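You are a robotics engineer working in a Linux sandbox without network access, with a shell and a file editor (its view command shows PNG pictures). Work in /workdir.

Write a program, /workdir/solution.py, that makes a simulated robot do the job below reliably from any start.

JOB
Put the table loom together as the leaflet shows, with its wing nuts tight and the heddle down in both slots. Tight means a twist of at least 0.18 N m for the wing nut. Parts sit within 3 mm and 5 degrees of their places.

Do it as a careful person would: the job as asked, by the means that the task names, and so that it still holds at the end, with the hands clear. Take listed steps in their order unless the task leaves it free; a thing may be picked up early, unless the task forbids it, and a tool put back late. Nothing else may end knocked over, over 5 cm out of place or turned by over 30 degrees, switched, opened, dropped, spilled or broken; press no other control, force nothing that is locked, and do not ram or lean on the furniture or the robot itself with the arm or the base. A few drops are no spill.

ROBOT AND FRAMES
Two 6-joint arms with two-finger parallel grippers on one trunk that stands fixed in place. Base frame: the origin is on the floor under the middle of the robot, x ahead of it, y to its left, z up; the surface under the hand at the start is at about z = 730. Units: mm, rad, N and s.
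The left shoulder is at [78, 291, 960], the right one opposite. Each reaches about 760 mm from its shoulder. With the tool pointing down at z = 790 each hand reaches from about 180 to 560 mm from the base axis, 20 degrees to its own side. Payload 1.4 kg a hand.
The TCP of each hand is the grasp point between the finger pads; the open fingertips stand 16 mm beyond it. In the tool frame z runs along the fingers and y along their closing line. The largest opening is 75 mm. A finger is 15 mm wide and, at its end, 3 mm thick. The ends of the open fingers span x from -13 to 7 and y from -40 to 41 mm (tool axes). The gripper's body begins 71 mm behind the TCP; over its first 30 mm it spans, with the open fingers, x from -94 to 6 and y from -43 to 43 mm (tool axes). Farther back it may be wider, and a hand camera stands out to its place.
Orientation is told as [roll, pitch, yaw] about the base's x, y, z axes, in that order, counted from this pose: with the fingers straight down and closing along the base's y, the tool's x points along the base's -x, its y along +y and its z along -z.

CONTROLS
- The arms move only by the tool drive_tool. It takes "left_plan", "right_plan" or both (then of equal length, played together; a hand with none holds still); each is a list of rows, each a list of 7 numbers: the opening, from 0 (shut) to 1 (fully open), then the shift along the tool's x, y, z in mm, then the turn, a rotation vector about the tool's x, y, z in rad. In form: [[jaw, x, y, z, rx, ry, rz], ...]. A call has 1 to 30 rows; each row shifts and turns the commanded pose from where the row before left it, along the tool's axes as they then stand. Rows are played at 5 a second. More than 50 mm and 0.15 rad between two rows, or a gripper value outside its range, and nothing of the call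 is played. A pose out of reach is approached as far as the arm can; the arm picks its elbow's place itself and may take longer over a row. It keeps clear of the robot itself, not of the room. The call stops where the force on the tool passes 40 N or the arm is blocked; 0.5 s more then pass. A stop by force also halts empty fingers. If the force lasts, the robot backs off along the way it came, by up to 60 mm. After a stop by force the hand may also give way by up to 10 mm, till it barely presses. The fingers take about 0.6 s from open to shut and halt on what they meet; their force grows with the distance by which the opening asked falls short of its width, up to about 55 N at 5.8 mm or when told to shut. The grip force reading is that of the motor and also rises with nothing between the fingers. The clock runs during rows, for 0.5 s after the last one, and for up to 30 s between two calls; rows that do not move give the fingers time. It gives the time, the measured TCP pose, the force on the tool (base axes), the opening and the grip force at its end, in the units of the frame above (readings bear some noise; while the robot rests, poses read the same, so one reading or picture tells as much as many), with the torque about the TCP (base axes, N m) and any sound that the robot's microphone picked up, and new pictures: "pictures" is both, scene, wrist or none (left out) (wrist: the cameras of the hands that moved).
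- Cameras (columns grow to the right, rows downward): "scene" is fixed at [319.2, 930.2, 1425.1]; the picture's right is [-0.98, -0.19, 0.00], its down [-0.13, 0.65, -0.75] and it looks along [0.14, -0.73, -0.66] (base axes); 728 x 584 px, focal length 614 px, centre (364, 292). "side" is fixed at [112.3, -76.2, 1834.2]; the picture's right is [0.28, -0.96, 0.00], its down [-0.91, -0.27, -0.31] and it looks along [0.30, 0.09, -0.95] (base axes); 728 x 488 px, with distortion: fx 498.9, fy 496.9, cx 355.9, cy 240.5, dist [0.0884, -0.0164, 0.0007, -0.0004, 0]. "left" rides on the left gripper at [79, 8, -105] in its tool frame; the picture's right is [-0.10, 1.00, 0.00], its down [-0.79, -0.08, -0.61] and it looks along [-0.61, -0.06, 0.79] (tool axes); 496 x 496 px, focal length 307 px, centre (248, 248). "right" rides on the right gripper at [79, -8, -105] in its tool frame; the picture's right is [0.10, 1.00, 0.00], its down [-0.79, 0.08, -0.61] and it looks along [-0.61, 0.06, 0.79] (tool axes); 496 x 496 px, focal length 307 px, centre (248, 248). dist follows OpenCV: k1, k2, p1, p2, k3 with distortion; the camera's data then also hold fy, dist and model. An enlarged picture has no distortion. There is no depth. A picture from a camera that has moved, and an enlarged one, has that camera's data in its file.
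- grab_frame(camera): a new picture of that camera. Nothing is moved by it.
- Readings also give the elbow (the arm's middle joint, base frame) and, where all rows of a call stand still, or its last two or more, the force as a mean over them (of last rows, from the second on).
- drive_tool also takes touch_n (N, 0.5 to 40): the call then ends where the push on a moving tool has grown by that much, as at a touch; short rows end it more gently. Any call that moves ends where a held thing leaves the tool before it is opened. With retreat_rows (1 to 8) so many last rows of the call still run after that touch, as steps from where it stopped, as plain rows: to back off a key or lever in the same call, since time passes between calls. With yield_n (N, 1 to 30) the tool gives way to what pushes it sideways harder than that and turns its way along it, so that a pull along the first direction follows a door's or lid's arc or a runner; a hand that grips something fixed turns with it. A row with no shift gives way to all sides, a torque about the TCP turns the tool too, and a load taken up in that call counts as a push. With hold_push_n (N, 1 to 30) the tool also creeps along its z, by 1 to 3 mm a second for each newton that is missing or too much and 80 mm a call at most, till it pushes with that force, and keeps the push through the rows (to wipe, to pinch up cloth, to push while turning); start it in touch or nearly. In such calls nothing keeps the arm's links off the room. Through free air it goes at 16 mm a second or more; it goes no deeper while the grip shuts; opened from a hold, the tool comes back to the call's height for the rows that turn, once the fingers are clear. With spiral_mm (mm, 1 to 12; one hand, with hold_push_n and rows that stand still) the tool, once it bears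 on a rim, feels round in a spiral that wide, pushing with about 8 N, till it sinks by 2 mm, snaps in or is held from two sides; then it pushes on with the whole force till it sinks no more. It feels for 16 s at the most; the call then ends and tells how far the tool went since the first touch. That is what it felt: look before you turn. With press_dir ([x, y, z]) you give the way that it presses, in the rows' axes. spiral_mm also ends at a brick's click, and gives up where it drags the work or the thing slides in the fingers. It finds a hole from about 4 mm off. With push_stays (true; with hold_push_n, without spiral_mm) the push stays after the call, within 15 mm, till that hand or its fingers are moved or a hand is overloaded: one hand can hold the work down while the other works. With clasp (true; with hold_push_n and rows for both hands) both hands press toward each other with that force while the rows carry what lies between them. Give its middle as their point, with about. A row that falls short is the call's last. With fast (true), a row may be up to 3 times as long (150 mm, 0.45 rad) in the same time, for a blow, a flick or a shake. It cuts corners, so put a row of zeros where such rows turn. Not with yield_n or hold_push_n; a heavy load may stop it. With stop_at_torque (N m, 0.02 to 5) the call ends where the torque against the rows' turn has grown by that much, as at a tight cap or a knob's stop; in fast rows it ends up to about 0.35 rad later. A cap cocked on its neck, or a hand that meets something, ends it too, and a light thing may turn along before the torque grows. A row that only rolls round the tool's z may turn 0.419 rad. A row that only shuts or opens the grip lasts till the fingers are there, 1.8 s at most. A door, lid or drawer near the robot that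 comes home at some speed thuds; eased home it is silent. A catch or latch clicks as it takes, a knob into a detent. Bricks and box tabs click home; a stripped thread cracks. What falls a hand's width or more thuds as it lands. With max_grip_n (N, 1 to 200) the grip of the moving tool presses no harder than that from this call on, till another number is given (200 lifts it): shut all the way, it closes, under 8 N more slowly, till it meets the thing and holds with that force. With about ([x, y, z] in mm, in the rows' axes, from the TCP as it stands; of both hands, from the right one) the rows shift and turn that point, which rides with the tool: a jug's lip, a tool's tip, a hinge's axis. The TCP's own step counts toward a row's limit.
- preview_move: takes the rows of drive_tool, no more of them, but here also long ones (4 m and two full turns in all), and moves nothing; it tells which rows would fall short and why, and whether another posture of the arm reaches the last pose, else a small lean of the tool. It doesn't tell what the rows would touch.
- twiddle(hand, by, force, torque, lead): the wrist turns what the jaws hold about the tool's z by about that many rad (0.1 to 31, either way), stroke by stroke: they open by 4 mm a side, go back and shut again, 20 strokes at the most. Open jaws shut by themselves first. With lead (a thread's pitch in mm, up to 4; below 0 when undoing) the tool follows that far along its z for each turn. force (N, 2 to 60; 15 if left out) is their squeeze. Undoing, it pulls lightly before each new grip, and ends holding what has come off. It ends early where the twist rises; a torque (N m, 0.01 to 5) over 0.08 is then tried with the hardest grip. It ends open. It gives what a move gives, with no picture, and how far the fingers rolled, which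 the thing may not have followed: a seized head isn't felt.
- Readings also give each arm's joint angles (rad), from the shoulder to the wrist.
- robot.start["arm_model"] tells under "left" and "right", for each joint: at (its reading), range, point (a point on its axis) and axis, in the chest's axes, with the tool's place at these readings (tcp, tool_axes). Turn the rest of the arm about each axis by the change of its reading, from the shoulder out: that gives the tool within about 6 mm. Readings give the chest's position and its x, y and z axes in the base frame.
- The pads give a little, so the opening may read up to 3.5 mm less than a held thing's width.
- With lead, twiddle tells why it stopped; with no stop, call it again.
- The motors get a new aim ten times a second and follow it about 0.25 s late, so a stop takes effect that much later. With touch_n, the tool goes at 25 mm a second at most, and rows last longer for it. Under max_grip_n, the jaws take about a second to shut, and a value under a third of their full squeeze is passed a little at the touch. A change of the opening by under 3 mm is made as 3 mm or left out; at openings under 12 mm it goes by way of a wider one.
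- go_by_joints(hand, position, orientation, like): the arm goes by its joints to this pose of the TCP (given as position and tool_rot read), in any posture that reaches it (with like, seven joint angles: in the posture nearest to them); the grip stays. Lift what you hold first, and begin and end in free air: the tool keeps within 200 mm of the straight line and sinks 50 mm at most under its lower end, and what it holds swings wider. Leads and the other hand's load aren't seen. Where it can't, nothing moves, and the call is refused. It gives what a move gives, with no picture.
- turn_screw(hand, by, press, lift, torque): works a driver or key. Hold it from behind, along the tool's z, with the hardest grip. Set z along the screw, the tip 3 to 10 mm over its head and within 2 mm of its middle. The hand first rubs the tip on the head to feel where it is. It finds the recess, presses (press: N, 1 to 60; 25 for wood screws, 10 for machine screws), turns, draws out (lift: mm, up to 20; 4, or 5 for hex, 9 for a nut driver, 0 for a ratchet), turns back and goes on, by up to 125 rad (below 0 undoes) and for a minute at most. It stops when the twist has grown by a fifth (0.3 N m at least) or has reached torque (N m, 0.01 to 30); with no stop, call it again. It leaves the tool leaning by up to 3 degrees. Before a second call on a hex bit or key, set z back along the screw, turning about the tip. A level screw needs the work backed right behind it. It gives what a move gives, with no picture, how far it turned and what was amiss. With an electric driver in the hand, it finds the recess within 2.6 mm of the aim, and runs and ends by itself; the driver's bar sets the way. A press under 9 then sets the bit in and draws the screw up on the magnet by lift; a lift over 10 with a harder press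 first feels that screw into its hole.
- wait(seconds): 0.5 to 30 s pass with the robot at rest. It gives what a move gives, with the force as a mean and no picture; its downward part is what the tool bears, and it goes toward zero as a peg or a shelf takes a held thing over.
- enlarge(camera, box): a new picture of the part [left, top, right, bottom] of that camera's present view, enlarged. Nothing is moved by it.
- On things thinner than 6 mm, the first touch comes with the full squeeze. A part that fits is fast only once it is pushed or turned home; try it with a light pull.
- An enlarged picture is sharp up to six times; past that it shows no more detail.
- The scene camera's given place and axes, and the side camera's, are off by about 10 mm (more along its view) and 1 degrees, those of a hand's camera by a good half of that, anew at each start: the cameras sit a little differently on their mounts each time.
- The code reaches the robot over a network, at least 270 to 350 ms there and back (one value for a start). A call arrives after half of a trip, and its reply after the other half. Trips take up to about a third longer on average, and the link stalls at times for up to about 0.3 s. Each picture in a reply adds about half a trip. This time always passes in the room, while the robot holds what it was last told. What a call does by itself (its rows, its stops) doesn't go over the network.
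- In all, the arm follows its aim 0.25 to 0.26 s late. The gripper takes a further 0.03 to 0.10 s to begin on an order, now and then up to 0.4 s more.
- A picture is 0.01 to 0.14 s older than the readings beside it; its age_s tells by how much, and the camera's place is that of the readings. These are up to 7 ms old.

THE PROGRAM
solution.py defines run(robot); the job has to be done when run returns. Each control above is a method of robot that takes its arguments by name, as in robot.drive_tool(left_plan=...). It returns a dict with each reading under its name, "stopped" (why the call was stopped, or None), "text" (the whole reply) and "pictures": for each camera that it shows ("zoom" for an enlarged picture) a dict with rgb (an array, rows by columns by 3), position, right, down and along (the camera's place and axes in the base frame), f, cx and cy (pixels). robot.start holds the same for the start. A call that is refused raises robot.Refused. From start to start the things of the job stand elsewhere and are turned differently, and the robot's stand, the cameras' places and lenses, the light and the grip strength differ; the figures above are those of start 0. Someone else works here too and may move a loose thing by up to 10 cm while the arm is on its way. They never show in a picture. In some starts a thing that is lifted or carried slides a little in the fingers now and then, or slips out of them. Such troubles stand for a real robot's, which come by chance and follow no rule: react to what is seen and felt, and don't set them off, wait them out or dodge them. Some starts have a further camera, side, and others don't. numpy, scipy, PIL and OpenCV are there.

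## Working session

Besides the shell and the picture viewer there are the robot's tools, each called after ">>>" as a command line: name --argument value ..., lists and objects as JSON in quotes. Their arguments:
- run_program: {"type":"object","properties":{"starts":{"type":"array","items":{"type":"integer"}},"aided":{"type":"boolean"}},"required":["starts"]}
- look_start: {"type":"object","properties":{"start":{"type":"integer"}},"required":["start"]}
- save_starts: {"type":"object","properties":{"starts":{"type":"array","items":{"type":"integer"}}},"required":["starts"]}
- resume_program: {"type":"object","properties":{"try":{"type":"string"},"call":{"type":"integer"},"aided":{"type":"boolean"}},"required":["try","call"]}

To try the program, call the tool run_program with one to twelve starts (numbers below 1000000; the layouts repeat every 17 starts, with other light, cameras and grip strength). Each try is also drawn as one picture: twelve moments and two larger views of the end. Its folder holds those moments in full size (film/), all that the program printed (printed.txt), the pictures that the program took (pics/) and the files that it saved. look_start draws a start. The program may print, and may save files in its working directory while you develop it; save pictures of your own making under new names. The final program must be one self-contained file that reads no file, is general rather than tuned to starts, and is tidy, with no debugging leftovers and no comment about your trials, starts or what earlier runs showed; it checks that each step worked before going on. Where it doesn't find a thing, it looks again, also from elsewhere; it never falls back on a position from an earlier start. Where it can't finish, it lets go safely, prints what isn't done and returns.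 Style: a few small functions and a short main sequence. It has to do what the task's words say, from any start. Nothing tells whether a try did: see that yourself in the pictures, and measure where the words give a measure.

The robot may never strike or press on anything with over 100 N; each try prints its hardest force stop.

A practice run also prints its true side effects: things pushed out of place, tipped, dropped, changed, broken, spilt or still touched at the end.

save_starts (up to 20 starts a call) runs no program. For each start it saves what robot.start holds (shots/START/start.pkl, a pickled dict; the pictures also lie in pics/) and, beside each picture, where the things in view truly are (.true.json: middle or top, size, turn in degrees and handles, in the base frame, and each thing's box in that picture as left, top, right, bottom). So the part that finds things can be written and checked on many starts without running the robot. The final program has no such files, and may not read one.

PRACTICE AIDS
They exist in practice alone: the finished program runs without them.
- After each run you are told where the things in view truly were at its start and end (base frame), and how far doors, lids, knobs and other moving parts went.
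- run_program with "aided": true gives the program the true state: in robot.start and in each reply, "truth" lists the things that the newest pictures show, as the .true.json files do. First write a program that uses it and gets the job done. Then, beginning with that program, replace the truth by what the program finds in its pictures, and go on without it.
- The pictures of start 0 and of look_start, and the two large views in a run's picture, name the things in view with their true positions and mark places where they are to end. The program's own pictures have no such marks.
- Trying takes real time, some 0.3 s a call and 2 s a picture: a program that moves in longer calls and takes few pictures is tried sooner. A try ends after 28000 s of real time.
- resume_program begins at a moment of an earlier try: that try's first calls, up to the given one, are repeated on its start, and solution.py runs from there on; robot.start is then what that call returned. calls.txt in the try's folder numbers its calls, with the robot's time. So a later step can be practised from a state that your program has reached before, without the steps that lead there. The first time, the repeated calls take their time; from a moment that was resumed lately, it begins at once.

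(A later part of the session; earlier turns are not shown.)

```bash
cd /workdir; cat src/c_vision.py src/d_chain.py
```

```text
# ---------------------------------------------------------------- fitting outlines

COLOURS = {  # mean and spread of redness, yellowness and brightness
    "table": ((0, 0, -0.2), (0.02, 0.025, 0.25)),
    "black": ((-0.01, -0.025, -1.3), (0.025, 0.03, 0.27)),
    "floor": ((0.02, 0.18, -0.7), (0.025, 0.06, 0.3)),
    "pale": ((0.12, 0.23, -0.1), (0.03, 0.05, 0.28)),
    "wood": ((0.23, 0.36, -0.35), (0.035, 0.05, 0.28)),
    "red": ((0.44, 0.3, -0.55), (0.055, 0.07, 0.3)),
    "brown": ((0.23, 0.15, -1.05), (0.055, 0.055, 0.27)),
    "brass": ((0.21, 0.67, -0.5), (0.05, 0.16, 0.3)),
    "teal": ((-0.45, -0.06, -0.65), (0.11, 0.04, 0.3)),
}


class View:
    """A picture from a hand camera, with the joint angles and finger gap it was taken at."""

    def __init__(self, arm, picture):
        self.arm, self.q, self.gap = arm, arm.q, arm.gap
        self.rgb, self.f = picture["rgb"], picture["f"]
        self.centre = np.array([picture["cx"], picture["cy"]]) - 0.5
        self.size = np.array(self.rgb.shape[1::-1])
        image = np.log(cv2.GaussianBlur(self.rgb.astype(np.float32), (0, 0), 0.9) + 150)
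        image += 2 * (image - image.mean(2, keepdims=True))  # colour counts for more than shade
        gx, gy = (cv2.Sobel(image, cv2.CV_32F, dx, 1 - dx, scale=0.125) for dx in (1, 0))
        self.tensor = np.dstack([(gx * gx).mean(2), (gy * gy).mean(2), (gx * gy).mean(2)])
        self.shares = None
        SNAPS[0] += 1; self.n = SNAPS[0]  #dbg
        self.update()

    def update(self):
        self.tool = self.arm.pose(self.q)
        self.pose = self.tool @ self.arm.mount()

    def project(self, points):
        c = apply(inv(self.pose), points)
        return c[..., :2] / np.maximum(c[..., 2:], 1e-3) * self.f + self.centre

    def ridges(self, blur):
        """The picture's edges as blurred lines: per pixel, cosine and sine of twice their normal's angle."""
        xx, yy, xy = cv2.split(self.tensor)
        power, angle = cv2.cartToPolar(xx - yy, 2 * xy)
        step = np.dstack([np.cos(angle / 2), np.sin(angle / 2)])
        pixels = np.indices(power.shape, np.float32)[::-1].transpose(1, 2, 0)
        crest = power >= np.maximum(*(cv2.remap(power, pixels + s * step, None, cv2.INTER_LINEAR) for s in SIDES))
        lines = np.dstack([xx - yy, 2 * xy]) * (crest / (power + 0.013 ** 2))[..., None]
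        return cv2.GaussianBlur(lines.astype(np.float32), (0, 0), blur) * blur * 2.5

    def tint(self):
        """Per pixel: redness, yellowness and brightness, as logarithms and against the table's white."""
        image = np.log(cv2.GaussianBlur(self.rgb.astype(np.float32), (0, 0), 0.8) + 10) - self.arm.white
        red, yellow, bright = image[..., 0] - image[..., 1], image[..., 1] - image[..., 2], image.max(2)
        red = np.where(self.rgb[..., 0] > 245, np.maximum(red, np.minimum(0.55 * yellow, 0.15)), red)  # overexposed
        return np.dstack([red, yellow, bright - np.percentile(bright, 90)]).astype(np.float32)

    def share(self, colours):
        """Per pixel: the chance that it has one of these colours."""
        if self.shares is None:
            tint = self.tint()
            odds = {name: (1 + (((tint - np.float32(mean)) / np.float32(sd)) ** 2).sum(2) / 8) ** -6 / np.prod(sd)
                    for name, (mean, sd) in COLOURS.items()}
            total = sum(odds.values())
            self.shares = {name: np.uint8(255 * o / total) for name, o in odds.items()}
            self.shares["edge"] = cv2.dilate(np.uint8(255 * (self.tensor[..., :2].sum(2) > 0.02 ** 2)), np.ones((5, 5)))
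        return sum(self.shares[name] for name in colours.split()) / np.float32(255)

    def clear(self):
        """A coarse mask of the pixels that the gripper does not hide."""
        u = (np.stack(np.meshgrid(*[np.arange(64)] * 2), 2).reshape(-1, 2) + 0.5) * self.size / 64
        mount = self.arm.mount()
        far = apply(mount, np.c_[(u - self.centre) / self.f, np.ones(len(u))] * 300)
        hidden = hand_shape(round(self.gap)).hides(mount[:3, 3], far, 2.0)
        return cv2.resize(np.float32(~hidden).reshape(64, 64), self.size)


def outline(view, shape, T, others, rim_only=False):
    """Indices and weights of a shape's edge points that the view shows."""
    eye = apply(inv(T), view.pose[:3, 3])
    a, b = (((eye - shape.points) * n).sum(1) > 0 for n in (shape.left, shape.right))
    u = view.project(apply(T, shape.points))
    shown = (a != b) | (a & shape.sharp & (not rim_only))
    i = np.flatnonzero(shown & (u > 3).all(1) & (u < view.size - 4).all(1))
    i = i[~shape.hides(eye, shape.points[i])]
    for other, X, margin in others:
        i = i[~other.hides(apply(inv(X), view.pose[:3, 3]), apply(inv(X) @ T, shape.points[i]), margin)]
    return i, (shape.weight * np.where(a != b, 1.0, 0.5))[i]


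def linearise(view, shape, T, i, pivot):
    """Pixels and outward normals of edge points, and how they move with a twist about the pivot."""
    p = apply(T, shape.points[i])
    u = view.project(p)
    along = view.project(p + 0.1 * shape.along[i] @ T[:3, :3].T) - u
    out = view.project(p + 0.1 * (shape.left + shape.right)[i] @ T[:3, :3].T) - u
    n = along[:, ::-1] * (-1, 1) / (norm(along)[:, None] + 1e-12)
    n[(n * out).sum(1) < 0] *= -1
    local, steps = apply(inv(pivot), p), np.diag([1e-2] * 3 + [1e-4] * 3)
    return u, n, np.array([(view.project(apply(pivot @ twist(e), local)) - u) / e.sum() for e in steps])


def scan(image, u, n, s):
    return cv2.remap(image, (u[:, None] + s[:, None] * n[:, None]).astype(np.float32), None,
                     cv2.INTER_CUBIC, borderMode=cv2.BORDER_REPLICATE)


def find_edges(view, u, n, reach):
    """Offset and strength of the best edge across each point."""
    s = np.arange(-int(2.5 * reach) - 2, int(2.5 * reach) + 3)
    xx, yy, xy = scan(view.tensor, u, n, s).transpose(2, 0, 1)
    power = xx * n[:, :1] ** 2 + yy * n[:, 1:] ** 2 + 2 * xy * n[:, :1] * n[:, 1:]
    g, across = np.sqrt(np.maximum([power, xx + yy - power], 0))
    a, b, c = g[:, :-2], g[:, 1:-1], g[:, 2:]
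    offset = s[1:-1] + 0.5 * (a - c) / np.minimum(a - 2 * b + c, -1e-6)
    strength = np.maximum(b - across[:, 1:-1], 0) * ((b >= a) & (b > c))
    w = strength ** 2 / (strength ** 2 + 0.011 ** 2)
    best = np.arange(len(u)), (w * np.sqrt(strength) / (1 + (offset / reach) ** 2)).argmax(1)
    return np.where(w[best] > 0, offset[best], 0), w[best]


def find_border(share, u, n, reach):
    """Offset and strength of the place where a colour ends, going outward across each point."""
    width = max(2, int(reach / 3))
    s = np.arange(-int(2 * reach) - width, int(2 * reach) + width + 1)
    total = scan(share, u, n, s).cumsum(1)
    fall = (2 * total[:, width:-width] - total[:, :-2 * width] - total[:, 2 * width:]) / width
    offset = s[width:-width] + 0.5
    best = (fall / (1 + (offset / (2 * reach)) ** 2)).argmax(1)
    return offset[best], np.clip(fall[np.arange(len(u)), best], 0, 1)


def fit(views, shape, start, spread, pivot=None, others=(), reaches=(4, 3, 2, 1.5, 1.2, 1), colour=None, guess=None):
    """Moves a shape onto its edges, or onto the border of its colour, in the views.

    spread says how far it may shift and turn about the pivot. Gives the pose, the share of
    the outline that was found, and the information matrix.
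    """
    pivot, T = start if pivot is None else pivot, start if guess is None else guess
    for step, reach in enumerate(reaches):
        if step % 3 == 0:
            shown = [outline(v, shape, T, [*others, *hand_of(v, shape)], colour is not None) for v in views]
        H = np.diag(np.asarray(spread, float) ** -2)
        pull, found, total = -H @ untwist(inv(pivot) @ T @ inv(start) @ pivot), 0, 10
        for view, (i, weight) in zip(views, shown):
            if len(i):
                u, n, J = linearise(view, shape, T, i, pivot)
                J = (J * n).sum(2).T
                offset, w = find_border(view.share(colour), u, n, reach) if colour else find_edges(view, u, n, reach)
                w = w * weight / (1 + (offset / reach) ** 2) ** 2
                H, pull = H + (J.T * w) @ J / reach ** 2, pull + (J.T * w) @ offset / reach ** 2
                found, total = found + w.sum(), total + weight.sum()
        T = pivot @ twist(np.linalg.solve(H, pull)) @ inv(pivot) @ T
    return T, found / total, H


def agreement(views, shape, T, moves, pivot, others, blur):
    """How much of a shape's outline lies on edges after each of these small twists about the pivot."""
    total = np.zeros(len(moves))
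    for view in views:
        i, weight = outline(view, shape, T, [*others, *hand_of(view, shape)])
        if len(i):
            u, n, J = linearise(view, shape, T, i, pivot)
            lines = cv2.remap(view.ridges(blur), np.float32(u + np.tensordot(moves, J, 1)), None, cv2.INTER_LINEAR)
            total += np.maximum(lines[..., 0] * (n[:, 0] ** 2 - n[:, 1] ** 2) + lines[..., 1] * 2 * n[:, 0] * n[:, 1], 0) @ weight
    return total


def search(views, shape, start, spread, span, pivot=None, others=()):
    """Like fit, but first tries a grid of moves within the span. Gives the pose, its quality and a score."""
    pivot, steps = start if pivot is None else pivot, np.repeat((1, 1.3 / shape.radius), 3)
    moves = np.array(list(product(*(np.arange(-n, n + 1) for n in np.rint(span / steps))))) * steps
    scores = agreement(views, shape, start, moves, pivot, others, 2.0) - norm(moves / spread) ** 2 / 2
    fits = []
    for _ in range(5):
        best = moves[scores.argmax()]
        scores[norm((moves - best)[:, :3]) < 2.9] = -np.inf
        T, quality, _ = fit(views, shape, start, spread, pivot, others, (3, 2.5, 2, 2, 1.5, 1.5),
                            guess=pivot @ twist(best) @ inv(pivot) @ start)
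        odds = norm(untwist(inv(pivot) @ T @ inv(start) @ pivot) / spread) ** 2 / 2
        fits.append((T, quality, agreement(views, shape, T, np.zeros((1, 6)), pivot, others, 1.0)[0] - odds))
    return max(fits, key=lambda r: r[2])


# ---------------------------------------------------------------- arms

class Chain:
    """An arm's kinematics: base yaw, three pitch joints, wrist yaw and roll."""
    JOINTS = [0, 1, 3, 4, 5, 6]
    AXES = np.eye(3)[[2, 1, 1, 1, 0, 2]]
    ZERO = np.array([0, 0, 0, 0, PI / 2, 0])

    def __init__(self, start, side):
        model = start["arm_model"][side]
        chest = frame(start["chest position"], np.array(start["chest axes"]).T)
        self.low, self.high = np.array(model["range"])[self.JOINTS].T
        self.links, T = [], np.eye(4)
        sense = model["axis"][0][2]
        angles = (np.array(model["at"])[self.JOINTS] - self.ZERO) * (sense, 1, 1, 1, sense, sense)
        used = [(1, 1, 1), (1, 0, 1), (0, 0, 1), (1, 0, 1), (0, 0, 1), (0, 0, 0)]
        for point, axis, angle, mask in zip(np.array(model["point"])[self.JOINTS], self.AXES, angles, used):
            self.links.append(apply(inv(T), point) * mask)
            T = T @ frame(self.links[-1], rot(axis * angle))
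        self.tool = frame(apply(inv(T), model["tcp"]))
        self.chest, self.foot = chest, apply(chest, self.links[0])
        self.low[2] = self.straight()

    def frames(self, q):
        out = [self.chest]
        for link, axis, angle in zip(self.links, self.AXES, q - self.ZERO):
            out.append(out[-1] @ frame(link, rot(axis * angle)))
        return out[1:]

    def fk(self, q):
        return self.frames(q)[-1] @ self.tool

    def ik(self, X):
        """Joint angles for a pose; beyond the reach the elbow comes out straight."""
        W = inv(self.chest) @ X @ inv(self.tool)
        x, y, z = W[:3, 3] - self.links[0]
        base = np.arctan2(y, x)
        R = rot((0, 0, -base)) @ W[:3, :3]
        pitch = np.arctan2(R[0, 2], R[2, 2]) % (2 * PI)
        r = np.hypot(x, y) - self.links[1][0] - self.links[4][2] * np.sin(pitch)
        z -= self.links[1][2] + self.links[4][2] * np.cos(pitch)
        upper, fore = norm(self.links[2]), norm(self.links[3])
        bend = np.arccos(np.clip((r * r + z * z - upper ** 2 - fore ** 2) / (2 * upper * fore), -1, 1))
        shoulder = np.arctan2(r, z) - np.arctan2(fore * np.sin(bend), upper + fore * np.cos(bend))
        elbow = bend + self.straight()
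        return np.array([base, shoulder, elbow, pitch - shoulder - elbow,
                         PI / 2 - np.arcsin(R[1, 2]), np.arctan2(R[1, 0], R[1, 1])])

    def straight(self):
        return np.arctan2(-self.links[3][0], self.links[3][2])

    def slack(self, q):
        """How far the joints are from their limits and the elbow from straight."""
        return min((q - self.low).min(), (self.high - q).min(), (q[2] - self.straight() - 0.2) / 2)

    def levers(self, q):
        """The lever of the hand's weight about each joint, in units of 100 mm."""
        frames = self.frames(q)
        centre = apply(frames[-1], self.tool[:3, 3] * (0, 0, 0.4))
        arms = [(F[:3, :3] @ axis, centre - F[:3, 3]) for F, axis in zip(frames, self.AXES)]
        return np.array([a[1] * d[0] - a[0] * d[1] for a, d in arms]) / 100
```

```bash
cd /workdir; cat src/e_arm.py src/f_calib.py
```

```text
class Arm:
    """An arm with its camera. Poses are true ones: the calibrated errors are allowed for."""
    FRICTION = np.array([3.5, 11, 8, 6, 3, 6]) * 1e-3
    SPREAD = np.r_[[0.015] * 3, [0.05] * 3, [0.003] * 3, 13, 4, 4, 3, 3, 6, [0.007] * 3]
    GUARD = np.array([(x, y * s, z, r) for s in SIDES for x, y, z, r in  # balls that the robot keeps off itself
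                      [(-6, 42, -7, 17), (-5, 46, -53, 25), (-83, 51, -56, 21), (-2, 46, -76, 25),
                       (110, 12, -118, 0), (-42, 0, -137, 47), (-33, 0, -192, 39)]])

    def __init__(self, robot, side):
        self.robot, self.side, self.chain = robot, side, Chain(robot.start, side)
        self.errors = np.zeros(18)  # joint offsets, flex of the pitch joints, foot, camera mount
        self.jaw = self.jaw_sent = 1.0
        self.lead, self.white = np.zeros(6), np.zeros(3)
        self.read(robot.start)
        self.optics = robot.start["pictures"][side]
        self.lens = inv(self.chain.fk(self.q)) @ camera_pose(self.optics)
        self.anchor()

    def read(self, reply):
        R = Rotation.from_euler("xyz", reply[self.side + "_tool_rot"]).as_matrix() @ DOWN
        self.q = self.chain.ik(frame(reply[self.side + "_position"], R))
        self.reply, self.gap = reply, reply[self.side + "_finger_gap"]

    def anchor(self):
        """Takes the present reading as the goal."""
        self.goal, self.command = self.q, self.chain.fk(self.q)

    def trim(self):
        """After a move through free air: takes up most of the lasting error between command and reading."""
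        self.command = between(self.command, self.chain.fk(self.q + self.lead), 0.6)

    def slip(self, q):
        return self.errors[:6] + np.r_[0, self.errors[6:9], 0, 0] * self.chain.levers(q)

    def pose(self, q=None):
        q = self.q if q is None else q
        return frame(self.errors[9:12]) @ self.chain.fk(q + self.slip(q))

    def mount(self):
        return self.lens @ twist(self.errors[12:])

    def joints(self, X):
        q = self.chain.ik(frame(-self.errors[9:12]) @ X)
        return q - self.slip(q)

    def slack(self, X):
        """How far a pose is from the limits of the joints and of the reach."""
        q = self.chain.ik(frame(-self.errors[9:12]) @ X)
        return min(self.chain.slack(q - self.errors[:6]), q[2] - self.chain.straight() - 0.1)

    def leeway(self, X):
        """How far the robot reckons the hand to be from its shelf and from this arm's foot."""
        if X[0, 3] > 400:
            return 100.0
        c = apply(self.chain.fk(self.joints(X)), self.GUARD[:, :3])
        gaps = np.array([(c[:, 0] - 156, c[:, 2] - 863), (norm(c[:, :2] - self.chain.foot[:2]) - 60, c[:, 2] - 1025)])
        return (np.hypot(*np.maximum(gaps, 0).swapaxes(0, 1)) + np.minimum(gaps.max(1), 0) - self.GUARD[:, 3]).min()

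    def row(self, q):
        moving = np.abs(q - self.goal) > 4e-4
        self.lead = np.where(moving, np.sign(q - self.goal) * self.FRICTION, self.lead)
        last, self.command, self.goal = self.command, self.chain.fk(q + self.lead), q
        return [float(v) for v in (self.jaw, *untwist(inv(last) @ self.command))]

    def follow(self, path, rest=1, swing=0.105, **options):
        """Sets the fingers, then drives through joint goals, leading each joint by its friction. True if not stopped."""
        rows = [[float(self.jaw)] + [0.0] * 6] if self.jaw != self.jaw_sent else []
        self.jaw_sent = self.jaw
        for q in np.clip([*path, *[path[-1]] * rest], self.chain.low + 0.03, self.chain.high - 0.03):
            start, step = self.goal, inv(self.chain.fk(self.goal)) @ self.chain.fk(q)
            way = 300 * abs(q[0] - start[0]) + norm(step[:3, 3])
            count = int(max(way / 320, np.abs(q - start).max(), norm(rotvec(step))) / swing) + 1
            rows += [self.row(start + (q - start) * (i + 1) / count) for i in range(count)]
        return all(self.drive(rows[i:i + 30], **options) for i in range(0, len(rows), 30))

    def drive(self, rows, **options):
        try:
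            self.read(self.robot.drive_tool(**{self.side + "_plan": rows}, **options))
        except self.robot.Refused as refusal:
            self.anchor()
            raise Trouble(f"a move was refused ({refusal})") from refusal
        if self.reply["stopped"] or "out of reach" in self.reply["text"]:
            note("HALT", self.reply["stopped"], [l for l in self.reply["text"].split("\n") if "reach" in l])  #dbg
            self.anchor()
            return False
        return True

    def straight(self, start, end, step=10.0):
        count = int(max(norm(end[:3, 3] - start[:3, 3]) / step, norm(rotvec(inv(start) @ end)) / 0.1)) + 1
        return [self.joints(between(start, end, (i + 1) / count)) for i in range(count)]

    def move(self, X, step=10.0, **options):
        """Goes to a pose along a straight line, step mm in a row."""
        return self.follow(self.straight(self.pose(self.goal), X, step), **options)

    def miss(self):
        """The way from where the tool is to its goal."""
        return (self.pose(self.goal) - self.pose())[:3, 3]

    def grip(self, width, force=200):
        self.jaw = float(np.clip(width / 75, 0, 1))
        self.follow([self.goal], rest=2, max_grip_n=force)

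    def snap(self, box=None):
        if box is None:
            picture = self.robot.grab_frame(camera=self.side)["pictures"][self.side]
        else:
            picture = self.robot.enlarge(camera=self.side, box=[int(v) for v in box])["pictures"]["zoom"]
        self.q = self.chain.ik(camera_pose(picture) @ inv(self.lens))
        return picture


# ---------------------------------------------------------------- calibration

def white_of(views):
    """The camera's colour cast, from the commonest tint among the bright pixels."""
    pixels = np.log(np.vstack([v.rgb[:200:3, ::3].reshape(-1, 3) for v in views]) + 10.0)
    pixels = pixels[(pixels.min(1) > np.log(90)) & (pixels.max(1) < np.log(260))]
    pixels -= pixels.mean(1, keepdims=True)
    white = np.zeros(3)
    for radius in (0.16, 0.1, 0.06, 0.04):
        white = np.median(pixels[norm(pixels - white) < radius], axis=0)
    return white


def sight(view, T, H, noise):
    """A measured camera pose in the frame of the thing seen, and the matrix that weighs its error."""
    covariance = np.linalg.inv(H) + np.diag(np.repeat(noise, 3) ** 2)
    return view, inv(T) @ view.pose, np.linalg.cholesky(np.linalg.inv(covariance)).T


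def adjust(arms, bed, bed_sights, hand_sights):
    """Finds the arms' errors and the bed's pose that explain the sights best."""
    def residual(x):
        for arm, errors in zip(arms, x[3:].reshape(2, -1)):
            arm.errors = errors * Arm.SPREAD
        T = shift(x[0], x[1], TABLE, x[2] / 100)
        misses = [W @ untwist(inv(T @ C) @ v.arm.pose(v.q) @ v.arm.mount()) for v, C, W in bed_sights]
        misses += [W @ untwist(inv(C) @ v.arm.mount()) for v, C, W in hand_sights]
        return np.concatenate([x[3:], *(m / (1 + m @ m / 16) ** 0.25 for m in misses)])

    start = np.concatenate([(*bed[:2, 3], 100 * yaw_of(bed)), *(a.errors / Arm.SPREAD for a in arms)])
    x = least_squares(residual, start, method="lm", max_nfev=300, xtol=1e-6, ftol=1e-4).x
    residual(x)
    return shift(x[0], x[1], TABLE, x[2] / 100)


def bed_sights(views, bed):
    spread, sights = [15] * 3 + [0.06] * 3, []
    for view in views:
        view.update()
        rough = fit([view], SHAPES["bed top"], bed, spread, view.pose, (), (30, 24, 18, 12, 8, 6, 4, 3), "pale")[0]
        T, quality, H = max((fit([view], SHAPES["bed"], X, spread, view.pose, (), (4, 3, 2, 2, 1.5, 1.2, 1, 1))
                             for X in (rough, bed)), key=lambda r: r[1])
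        QS.append(quality)  #dbg
        if quality > 0.55:
            sights.append(sight(view, T, H, (0.7, 0.002)))
    return sights


def hand_sight(view):
    hand, spread = hand_shape(round(view.gap)), [3, 3, 5, 0.007, 0.007, 0.007]
    T = fit([view], hand, view.tool, spread, view.pose, (), (20, 16, 12, 8, 5, 3), "black floor")[0]
    T, quality, H = fit([view], hand, T, spread, view.pose)
    return quality, sight(view, T, H, (0.3, 0.003))


def facing(views, bed):
    """The bed's pose, turned so that its red mark and its brass pins are where they belong."""
    def marks(T):
        spots = [("red", (0, -100), 20), ("brass", (66, -39), 28), ("brass", (-66, -39), 28)]
        return sum(overhead(views, colour, apply(T, table_grid(at, (10, 10))), z).sum() for colour, at, z in spots)
    return max(bed, bed @ shift(yaw=PI), key=marks)
```

```bash
cd /workdir; cat src/g_find.py src/h_bench.py
```

```text
# ---------------------------------------------------------------- finding parts

LOOKS = {  # main colours, further colours at the rim, and the heights between which the body lies
    "bed top": ("pale", "", 18, 20), "loom": ("pale wood red brown", "", 18, 20),
    "shuttle": ("red teal", "brown", 6, 16), "riser": ("black", "", 2, 14),
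    "rail": ("wood", "pale", 6, 18), "beam": ("red", "brown", 6, 16), "nut": ("brass", "wood", 2, 14),
    "block": ("brown", "red", 8, 34), "heddle": ("wood", "", 56, 68),
}
COUNTS = {"shuttle": 1, "riser": 4, "rail": 2, "beam": 2, "nut": 4, "block": 2, "heddle": 1}
CELL = 2.5
LYING = (6, 6, 0.1, 0.001, 0.001, 0.25)


def table_grid(centre, half):
    axes = [np.arange(c - h, c + h, CELL) for c, h in zip(centre, half)]
    return np.stack(np.meshgrid(*axes, [0.0], indexing="ij"), 3)[:, :, 0]


GRID = table_grid((510, 80), (370, 640))


def overhead(views, colours, grid, z):
    """How much of these colours the views show at a level, as if seen from straight above."""
    total, weights, points = 0, 0.01, grid + (0, 0, z)
    for view in views:
        u, ray = np.float32(view.project(points)), points - view.pose[:3, 3]
        steep = (ray[..., 2] ** 2 / (ray * ray).sum(2)) ** 3
        weight = cv2.remap(view.clear(), u, None, cv2.INTER_LINEAR) * steep
        total, weights = total + weight * cv2.remap(view.share(colours), u, None, cv2.INTER_LINEAR), weights + weight
    return np.float32(total / weights)


def silhouette(things, grid, margin):
    """The cells of a grid that the things cover from above, grown by a margin."""
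    mask = np.zeros(grid.shape[:2], np.uint8)
    for shape, T, *_ in things:
        for solid in shape.solids:
            corners = np.int32((apply(T, solid) - grid[0, 0])[:, 1::-1] / CELL * 16)
            cv2.fillConvexPoly(mask, cv2.convexHull(corners), 1, shift=4)
    size = 2 * int(margin / CELL) + 1
    return np.float32(cv2.dilate(mask, cv2.getStructuringElement(cv2.MORPH_ELLIPSE, (size, size))))


def footprint(shape, yaw, margin):
    """A shape's silhouette as a filter kernel."""
    half = CELL * int((norm(shape.skin[:, :2]).max() + 20) / CELL)
    return silhouette([(shape, shift(yaw=yaw))], table_grid((1e-3, 1e-3), (half + 1e-3, half + 1e-3)), margin)


def candidates(kind, views, level, count):
    """The likeliest poses of a kind: its colour within its outline, and none around it."""
    (colours, _, low, high), shape = LOOKS[kind], SHAPES[kind]
    level += STAND * (kind == "heddle")
    own = sum(overhead(views, colours, GRID, level + z) for z in (low, high)) / 2
    on_table = level == TABLE and kind in COUNTS
    around = overhead(views, "table", GRID, TABLE + high / 2) if on_table else 1 - own
    yaws = [0.0] if kind == "riser" else np.arange(0, PI, min(0.26, 7 / shape.radius))
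    scores = []
    for yaw in yaws:
        inside, near, far = (footprint(shape, yaw, margin) for margin in (0, 5, 13))
        scores.append(cv2.filter2D(own, -1, inside / inside.sum(), borderType=cv2.BORDER_CONSTANT)
                      * cv2.filter2D(around, -1, (far - near) / (far - near).sum(), borderType=cv2.BORDER_CONSTANT))
    score, turn, found = np.max(scores, 0), np.argmax(scores, 0), []
    while len(found) < count and score.max() > 0.08:
        at = np.unravel_index(score.argmax(), score.shape)
        found.append((shift(*GRID[at][:2], level, yaws[turn[at]]), score[at]))
        local = np.abs(apply(inv(found[-1][0]), GRID)[..., :2])
        score[(local < np.abs(shape.skin[:, :2]).max(0) + 12).all(2)] = 0
    return found


def best_views(views, kind, T, count):
    def worth(view):
        ray = T[:3, 3] - view.pose[:3, 3]
        return outline(view, SHAPES[kind], T, ())[1].sum() * ray[2] ** 2 / norm(ray) ** 3
    return sorted(views, key=worth, reverse=True)[:count]


def match(kind, views, T, others=()):
    """Fits a lying part that is roughly at T. Gives the pose and how well colour and edges agree."""
    shape, colours, results = SHAPES[kind], " ".join(LOOKS[kind][:2]), []
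    for yaw in np.arange(4) * PI / 4 if kind in ("nut", "block") else [0]:
        X = T @ shift(yaw=yaw)
        if kind == "heddle":
            X, agree, _ = fit(views, shape, X, LYING[:5] + (0.05,), others=others, reaches=(8, 6, 4, 3, 2, 2))
        else:
            X, agree, _ = fit(views, shape, X, LYING, others=others, reaches=(8, 6, 4, 3, 3, 2), colour=colours)
        results.append((agree, X))
    agree, X = max(results, key=lambda r: r[0])
    X, quality, _ = fit(views, shape, X, LYING, others=others, reaches=(3, 2, 2))
    return X, np.sqrt(agree * quality)


def find(views, wanted, free, level):
    """The wanted numbers of parts that lie at a level, on free cells of the grid. The surest come first."""
    scored, found = [], []
    for kind, count in wanted.items():
        for T, score in candidates(kind, views, level, count + 4) if count else []:
            X, quality = match(kind, best_views(views, kind, T, 3), T)
            scored.append((quality ** 0.7 * score ** 0.3, kind, X))
    for quality, kind, X in sorted(scored, key=lambda r: -r[0]):
        cells = silhouette([(SHAPES[kind], X)], GRID, 0)
        if quality > 0.2 and (cells * free).sum() > 0.75 * cells.sum():
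            if sum(k == kind for k, _ in found) < wanted[kind]:
                found.append((kind, X))
                free = free * (1 - cells)
            note("found" if found[-1][1] is X else "spare", kind, X[:3, 3].round(), round(quality, 2))  #dbg
    return found


# ---------------------------------------------------------------- the bench

SURVEY = [(215, 400, 1000, 0), (370, 400, 1020, 0.1), (430, 370, 1060, 0.45),
          (430, 130, 1060, 0.45), (360, 130, 1010, 0.1), (215, 130, 1000, 0)]
BED_VIEWS = [(330, 0, 0), (290, 1.3, 0), (300, 0, 0.5), (360, -0.6, 0.2), (290, -1.3, 0)]
CRUISE = TABLE + 118


def raised(T, z):
    return shift(z=z) @ T


def flat(T, z=TABLE):
    return shift(*T[:2, 3], z, yaw_of(T))


def turns(count):
    return np.array([shift(yaw=2 * PI * i / count) for i in range(count)])


def nearest(kind, T, old):
    """Of the poses that look the same as T, the one nearest to the old one."""
    change = yaw_of(old) - yaw_of(T)
    return T @ shift(yaw=change if kind == "riser" else change - wrap(change, PI))


def reachable(arm, X):
    """X, moved level as far as is needed to bring it into reach and clear of the robot."""
    inward = (arm.chain.foot - X[:3, 3])[:2]
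    for _ in range(50):
        q = arm.joints(X)
        if q[2] < arm.chain.straight() + 0.2 or q[3] > arm.chain.high[3] - 0.05:
            X = shift(*(4 * inward / norm(inward))) @ X
        elif arm.leeway(X) < 6:
            X = shift(4) @ X
        else:
            break
    return X


def view_pose(arm, target, distance, roll=0.0, lean=0.0):
    """A tool pose from which the camera has the target in the clear part of its picture."""
    out = target - arm.chain.foot
    for more in np.arange(0, 1.0, 0.1):
        R = rot((0, 0, np.arctan2(out[1], out[0]))) @ rot((0, -lean - more, 0)) @ rot((0, 0, roll)) @ DOWN
        X = frame(target - R @ (arm.lens[:3, 3] + distance * np.array([-0.34, 0, 0.94])), R)
        if arm.slack(X) > 0.08:
            return X


def look(arm, T=None, half=None):
    """A view from where the arm is; with T, an enlarged one that reaches half mm around T."""
    if T is None:
        return View(arm, arm.snap())
    x, y, z = apply(inv(arm.pose() @ arm.mount()), T[:3, 3])
    size = np.clip(arm.optics["f"] * half / z, 42, 248)
    u = np.clip(np.array([x, y]) / z * arm.optics["f"] + 248, size, 496 - size)
    return View(arm, arm.snap(np.r_[u - size, u + size]))


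class Part:
    """A thing on the table: its kind, its pose, and its seat on the bed once it is there."""

    def __init__(self, kind, pose):
        self.kind, self.shape, self.pose = kind, SHAPES[kind], pose
        self.seat, self.tight, self.moves = None, False, 0


class Bench:
    """The arms and all that is known about the things in front of them."""

    def __init__(self, robot):
        self.arms = [Arm(robot, "left"), Arm(robot, "right")]
        self.parts, self.bed = [], Part("bed", np.eye(4))
        self.loom, self.bare, self.mishaps = self.bed.shape, None, []
        self.busy, self.carried = None, None  # the arm over the table; the plan for what it holds

    def loose(self, *kinds):
        return [p for p in self.parts if p.seat is None and p.kind in (kinds or COUNTS)]

    def seated(self, *kinds):
        return [p for p in self.parts if p.seat is not None and p.kind in (kinds or COUNTS)]

    def things(self, *but):
        """Shape, pose and a margin of doubt for the bed, the parts and the heddle's stand."""
        stands = [(SHAPES["stand"], flat(p.pose), 1.0) for p in self.loose("heddle") if p not in but]
        return stands + [(p.shape, p.pose, 1.0) for p in (self.bed, *self.parts) if p not in but]

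    def set_bed(self, T):
        self.bed.pose = flat(T)
        for part in self.seated():
            part.pose = self.bed.pose @ part.seat

    def fix(self, part, seat):
        """Notes that a part is in a seat, or with None that it is not. Firm ones serve as landmarks."""
        part.seat = seat
        self.set_bed(self.bed.pose)
        firm = [(p.shape, p.seat) for p in self.seated("shuttle", "riser", "rail", "beam", "block")]
        self.loom = joined([(self.bed.shape, np.eye(4)), *firm])

    def lose(self, part):
        self.parts.remove(part)
        self.fix(part, None)
        raise Trouble(f"the {part.kind} is not where it should be")

    def doubt(self, arm, X):
        """What speaks against a pose: the mishaps that the arm has had in or near it."""
        return sum(2 * np.exp(-(norm((X - M)[:2, 3]) / 40) ** 2 - (norm(rotvec(inv(M) @ X)) / 0.4) ** 2)
                   for other, M in self.mishaps if other is arm)

    def park(self, arm):
        side = np.sign(arm.chain.foot[1])
        self.travel(arm, tool_pose((200, 430 * side, 1000), 0.6 * side))
        self.busy = None

    def travel(self, arm, X):
        """Goes to X over everything on the table."""
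        if self.busy not in (None, arm):
            self.park(self.busy)
        self.busy = arm
        load = [apply(self.carried.held, self.carried.part.shape.skin)] if self.carried else []
        points = np.vstack([*hand_shape(75, True).solids, *load])

        def high(T):
            return reachable(arm, raised(T, max(0, CRUISE - apply(T, points)[:, 2].min())))

        for _ in range(3):
            start = arm.pose(arm.goal)
            a, b = arm.joints(high(start)), arm.joints(high(X))
            across = [arm.joints(high(arm.pose(q))) for q in np.linspace(a, b, int(np.abs(b - a).max() / 0.085) + 2)]
            if arm.follow(arm.straight(start, high(start), 25) + across[1:] + arm.straight(high(X), X, 25)):
                return arm.trim()
            if arm.reply["stopped"]:
                break
            if norm((arm.pose() - X)[:3, 3]) < 20:
                return
        raise Trouble("the arm was stopped on its way")

    def views(self, arm, poses):
        found = []
        for X in poses:
            if X is not None:
                self.travel(arm, reachable(arm, X))
                found.append(look(arm))
        return found

    def survey(self, arm, attempt):
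        """Views of an arm's half of the table; each attempt takes them from somewhat elsewhere."""
        side, ahead, aside = np.sign(arm.chain.foot[1]), 25 - 25 * np.cos(2 * attempt), 30 * np.sin(1.2 * attempt)
        arm.jaw = 1.0
        return self.views(arm, [tool_pose((x + ahead, y * side + 50 + aside, z), 0, tilt) for x, y, z, tilt in SURVEY])

    def circle_bed(self, arm, ways):
        return self.views(arm, [view_pose(arm, self.bed.pose[:3, 3] + (0, 0, 18), *way) for way in ways])

    def spot_bed(self, views):
        """Finds the bed by its colours, turned as nearly as before as its outline allows."""
        kind = "loom" if self.seated("rail") else "bed top"
        spots = candidates(kind, views, TABLE, 1)
        if not spots:
            raise Trouble("the bed is not found")
        T = spots[0][0]
        if self.bare is not None:
            T = T @ shift(yaw=PI / 2 * round((yaw_of(self.bed.pose) - yaw_of(T)) / (PI / 2)))
        return flat(fit(views, SHAPES[kind], T, (20, 20, 1, 0.004, 0.004, 0.2), None, (), (30, 24, 18, 12), LOOKS[kind][0])[0])

    def calibrate(self, views):
        """Calibrates the arms and their cameras on the bare bed, and so finds its exact pose."""
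        hands = []
        for arm in self.arms:
            own = [v for v in views if v.arm is arm]
            arm.white = white_of(own)
            hands += [s for _, s in sorted(map(hand_sight, own), key=lambda r: -r[0])[:2]]
        self.set_bed(self.spot_bed(views))
        views = views + [view for arm in self.arms[::-1] for view in self.circle_bed(arm, BED_VIEWS)]
        for ways in (turns(4)[:2], turns(1), turns(1)):
            sights, bed = max(((bed_sights(views, T), T) for T in self.bed.pose @ ways), key=lambda r: len(r[0]))
            if len(sights) < 6:
                raise Trouble("the bed is not found")
            bed = adjust(self.arms, bed, sights, hands)
            for view in views:
                view.update()
            self.set_bed(facing(views, bed))
            note("bed", self.bed.pose[:2, 3], 57.3 * yaw_of(self.bed.pose), len(sights))  #dbg
        if min(sum(view.arm is arm for view, *_ in sights) for arm in self.arms) < 4:
            raise Trouble("a camera does not show the bed well enough")

    def locate(self, views, hiding=()):
        """The bed's pose as these views show it, with their small errors of height and tilt."""
        others = [*((p.shape, p.pose, 1.5) for p in self.seated("nut", "heddle")), *hiding]
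        T, quality, _ = search(views, self.loom, self.bed.pose, (4, 4, 3, 0.012, 0.012, 0.012), (12, 12, 0, 0, 0, 0.024),
                               frame(views[0].tool[:3, 3]), others)
        note("   bed", quality, untwist(inv(self.bed.pose) @ T) * DEG)  #dbg
        record("locate", self, views, hiding=[(o[1]) for o in hiding], result=T, quality=quality)  #dbg
        if quality < 0.3:
            show(views[0], [(self.loom, T)])  #dbg
            raise Trouble("the bed is not where it was")
        self.set_bed(T)
        return T

    def refind_bed(self, views):
        """Finds the bed again, near its last place or else where its colours are."""
        view = best_views(views, "bed", self.bed.pose, 1)
        spread, span = (12, 12, 5, 0.02, 0.02, 0.06), (16, 16, 0, 0, 0, 0.07)
        fits = [search(view, self.loom, T, spread, span) for T in (self.bed.pose, self.spot_bed(views))]
        self.set_bed(max(fits, key=lambda r: r[2])[0])
        self.locate(view)

    def explore(self, attempt):
        """Looks the table over for the bed, the loose parts and bare places."""
        for arm in self.arms:
            self.park(arm)
        views = [view for arm in self.arms for view in self.survey(arm, attempt)]
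        if self.bare is None:
            self.calibrate(views)
        else:
            views += self.circle_bed(self.busy, BED_VIEWS[:3])
            self.refind_bed(views)
        self.parts = [p for p in self.parts if p.pose[2, 3] > TABLE + 15]
        bed, free = silhouette([(self.bed.shape, self.bed.pose)], GRID, 0), 1 - silhouette(self.things(self.bed), GRID, 0)
        for level, area in (TABLE, 1 - bed), (TABLE + 20, bed):  # what is missing on the table may have fallen on the bed
            wanted = {kind: count - sum(p.kind == kind for p in self.parts) for kind, count in COUNTS.items()}
            self.parts += [Part(kind, T) for kind, T in find(views, wanted, free * area, level)]
        table = overhead(views, "table", GRID, TABLE) - overhead(views, "edge", GRID, TABLE) / 2
        self.bare = np.maximum(cv2.GaussianBlur(table, (0, 0), 1) > 0.45, silhouette(self.things(), GRID, 22))
        cv2.imwrite(f"bare{attempt}.png", np.uint8(self.bare * 255 - 100 * silhouette(self.things(), GRID, 0)))  #dbg
```

```bash
cd /workdir; cat src/i_plan.py
```

```text
# ---------------------------------------------------------------- choosing grasps

SEATS = {  # the leaflet's steps: places on the bed, and the height above them at which a part engages
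    "shuttle": ([shift(0, -39, 20)], 14),
    "riser": ([shift(*at, 20) for at in BOLTS], 59),
    "rail": ([shift(105 * a, 0, 34, PI / 2) for a in SIDES], 45),
    "beam": ([shift(0, 85 * a, 52) for a in SIDES], 27),
    "nut": ([shift(*at, 74) for at in BOLTS], 5),
    "block": ([shift(105 * a, 0, 52, PI / 2) for a in SIDES], 14),
    "heddle": ([shift(0, 0, 30)], 14),
}
GRIPS = {  # height of the pinch, and its offsets toward the camera, the best first
    "shuttle": (7, (20, 0, -20)), "riser": (6, (0,)), "rail": (8, (25, 40, 10, -15)), "beam": (7, (36, 50, 15, -20, -50)),
    "nut": (5.5, (0,)), "block": (18, (0,)), "heddle": (60, (48, 65)),
}
TILTS = (0, 0.15, 0.3, 0.45, 0.6, -0.2, -0.4)
STEEP = (0.75, 0.88)
LEANS = (0.15, -0.15, 0.3, -0.3, 0.45, -0.45, 0.6, -0.6)
PINCH = shift(1, 0, -10)


class Grasp:
    """Where the tool is in a part's frame, how wide and deep it takes the part, and how awkward that is."""

    def __init__(self, kind, offset, tilt, yaw, lean):
        skin = SHAPES[kind].skin[SHAPES[kind].skin[:, 2] > GRIPS[kind][0] - 4.5]
        G = shift(-offset, 0, GRIPS[kind][0], yaw) @ frame(R=rot((lean, 0, 0))) @ tool_pose((0, 0, 0), 0, tilt) @ PINCH
        self.width = np.ptp(apply(inv(G), skin)[:, 1])
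        self.opening = min(75, self.width + (36 if kind == "heddle" else 20))
        lowest = min(apply(G, tip)[:, 2].min() for tip in hand_shape(round(self.opening)).solids[:2])
        self.pose, self.depth = raised(G, max(0, 1.2 - lowest)), skin[:, 2].max() - max(1.2, lowest)
        self.cost = 0.15 * GRIPS[kind][1].index(offset) + 1.5 * abs(tilt) + 6 * abs(lean) + abs(np.sin(2 * yaw)) + 0.2 * abs(yaw)
        self.settled = Grasp(kind, offset, tilt, yaw, 0) if lean else self  # leaning pads may turn the part flat against them


@cache
def grasps(kind, rough):
    """The grasps of a kind. Rough ones only serve to move a part about on the table."""
    small, rough = SHAPES[kind].radius < 60, rough or kind == "heddle"
    yaws = [0, PI / 2] if kind == "block" else [0]
    if rough and kind in ("nut", "block"):
        yaws += [step * PI / 8 for step in (1, -1, 2, -2, 3, -3)]
    ways = product(GRIPS[kind][1], TILTS + STEEP * rough, yaws, (0, *LEANS[:4 if small else None] * rough))
    return [Grasp(kind, *way) for way in ways]


def ease(arm, X, rise):
    """The arm's slack at X and that far above it; ample slack counts no more than enough."""
    slack = arm.slack(X)
    return slack if slack < 0 else min(slack, arm.slack(raised(X, rise)), (arm.leeway(X) - 4) / 100, 0.3)


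def room(X, gap, things):
    """The least distance between the hand at X and the table or a thing."""
    hand = hand_shape(round(gap), True)
    return min(apply(X, hand.skin)[:, 2].min() - TABLE + 1, *(clearance(hand, X, *t[:2]) for t in things))


class Plan:
    """An arm, a grasp, and the poses in which a part is taken up and put down."""

    def __init__(self, arm, part, grasp, source, target, cost):
        self.arm, self.part, self.grasp, self.source, self.target, self.cost = arm, part, grasp, source, target, cost
        self.gripped = self.held = None  # the part's pose in the tool frame: when it was taken, and as last seen

    def to(self, target, cost):
        return Plan(self.arm, self.part, self.grasp, self.source, target, self.cost + cost)

    def ease(self, pose, rise):
        return min(ease(self.arm, pose @ grasp.pose, rise) for grasp in {self.grasp, self.grasp.settled})

    def has_room(self, bench, pose, more=()):
        things = [*bench.things(self.part), (self.part.shape, pose), *more]
        return room(raised(pose, 3) @ self.grasp.pose, self.grasp.opening, things) > 3.5


def takes(bench, part, pose, rough=False):
    """The ways in which an arm reaches the part at that pose, without a target yet; the best first."""
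    found = []
    for arm, grasp, turn in product(bench.arms, grasps(part.kind, rough), turns(16 if part.kind == "riser" else 2)):
        slack = ease(arm, pose @ turn @ grasp.pose, 10) if distance(arm, pose) < 800 else 0
        if slack > 0.02:
            found.append(Plan(arm, part, grasp, pose @ turn, None,
                              grasp.cost - 2 * slack + bench.doubt(arm, pose @ turn @ grasp.pose)))
    return sorted(found, key=lambda p: p.cost)


def direct_plan(bench, part, pose, seat):
    """The best way to bring a part from that pose to a seat in one go, or None."""
    targets = bench.bed.pose @ seat @ turns(16 if part.kind in ("riser", "nut") else 2)
    found, tried = [], set()
    for take in takes(bench, part, pose):
        if found and take.cost > found[0].cost + 1:
            break
        if (take.arm, take.grasp) not in tried and take.has_room(bench, take.source):
            tried.add((take.arm, take.grasp))
            slacks = [take.ease(T, SEATS[part.kind][1] + 14) for T in targets]
            plans = [take.to(T, 0.05 * abs(take.arm.joints(X)[5]) - 3 * slack + bench.doubt(take.arm, X))
                     for T, X, slack in zip(targets, targets @ take.grasp.pose, slacks) if slack > 0.05]
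            found += islice((p for p in sorted(plans, key=lambda p: p.cost) if p.has_room(bench, p.target)), 1)
            found.sort(key=lambda p: p.cost)
    return found[0] if found else None


def free_spots(bench, part, avoid=()):
    """Poses in which the part would lie on bare table, clear of everything else."""
    taken, spots = np.maximum(1 - bench.bare, silhouette([*bench.things(part), *avoid], GRID, 8)), []
    for yaw in np.arange(8) * PI / 8:
        blocked = cv2.filter2D(taken, -1, footprint(part.shape, yaw, 18))[::8, ::8]
        spots += [shift(x, y, TABLE, yaw + half) for x, y, _ in GRID[::8, ::8][blocked < 2] for half in (0, PI)]
    return spots


def distance(arm, T):
    return norm((T[:3, 3] - arm.chain.foot)[:2])


def drop_spots(bench, take, spots, user):
    """The spots at which a taken part can be put down, those handiest for the next user first."""
    spots = sorted(spots, key=lambda T: abs(distance(user, T) - 370) + 0.5 * abs(distance(take.arm, T) - 400))
    return (T for T in spots if distance(take.arm, T) < 700 and take.ease(T, 25) > 0.12 and take.has_room(bench, T))


def service(arm, kind, place):
    """The arm's slack when it puts a part in at that place with the best of the plainer grasps."""
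    return max(ease(arm, place @ turn @ grasp.pose, SEATS[kind][1] + 14) - grasp.cost / 20
               for grasp, turn in product(grasps(kind, False), turns(2)) if grasp.cost < 1.2)


def relay_plan(bench, part, seat, avoid=()):
    """The best way to move a part to a free spot from which its seat is easier to reach, or None."""
    place = bench.bed.pose @ seat
    user = max(bench.arms, key=lambda arm: service(arm, part.kind, place) - distance(arm, place) / 1e4)
    spots, found = free_spots(bench, part, avoid) if part.kind != "heddle" else [], []
    for take in islice((t for t in takes(bench, part, part.pose, True) if t.has_room(bench, t.source)), 4):
        for T in islice(drop_spots(bench, take, spots, user), 0, 30, 3):
            onward = direct_plan(bench, part, T, seat)
            found.append(take.to(T, (onward.cost if onward else distance(user, T) / 100) - take.ease(T, 25)))
    return min(found, key=lambda p: p.cost, default=None)
```

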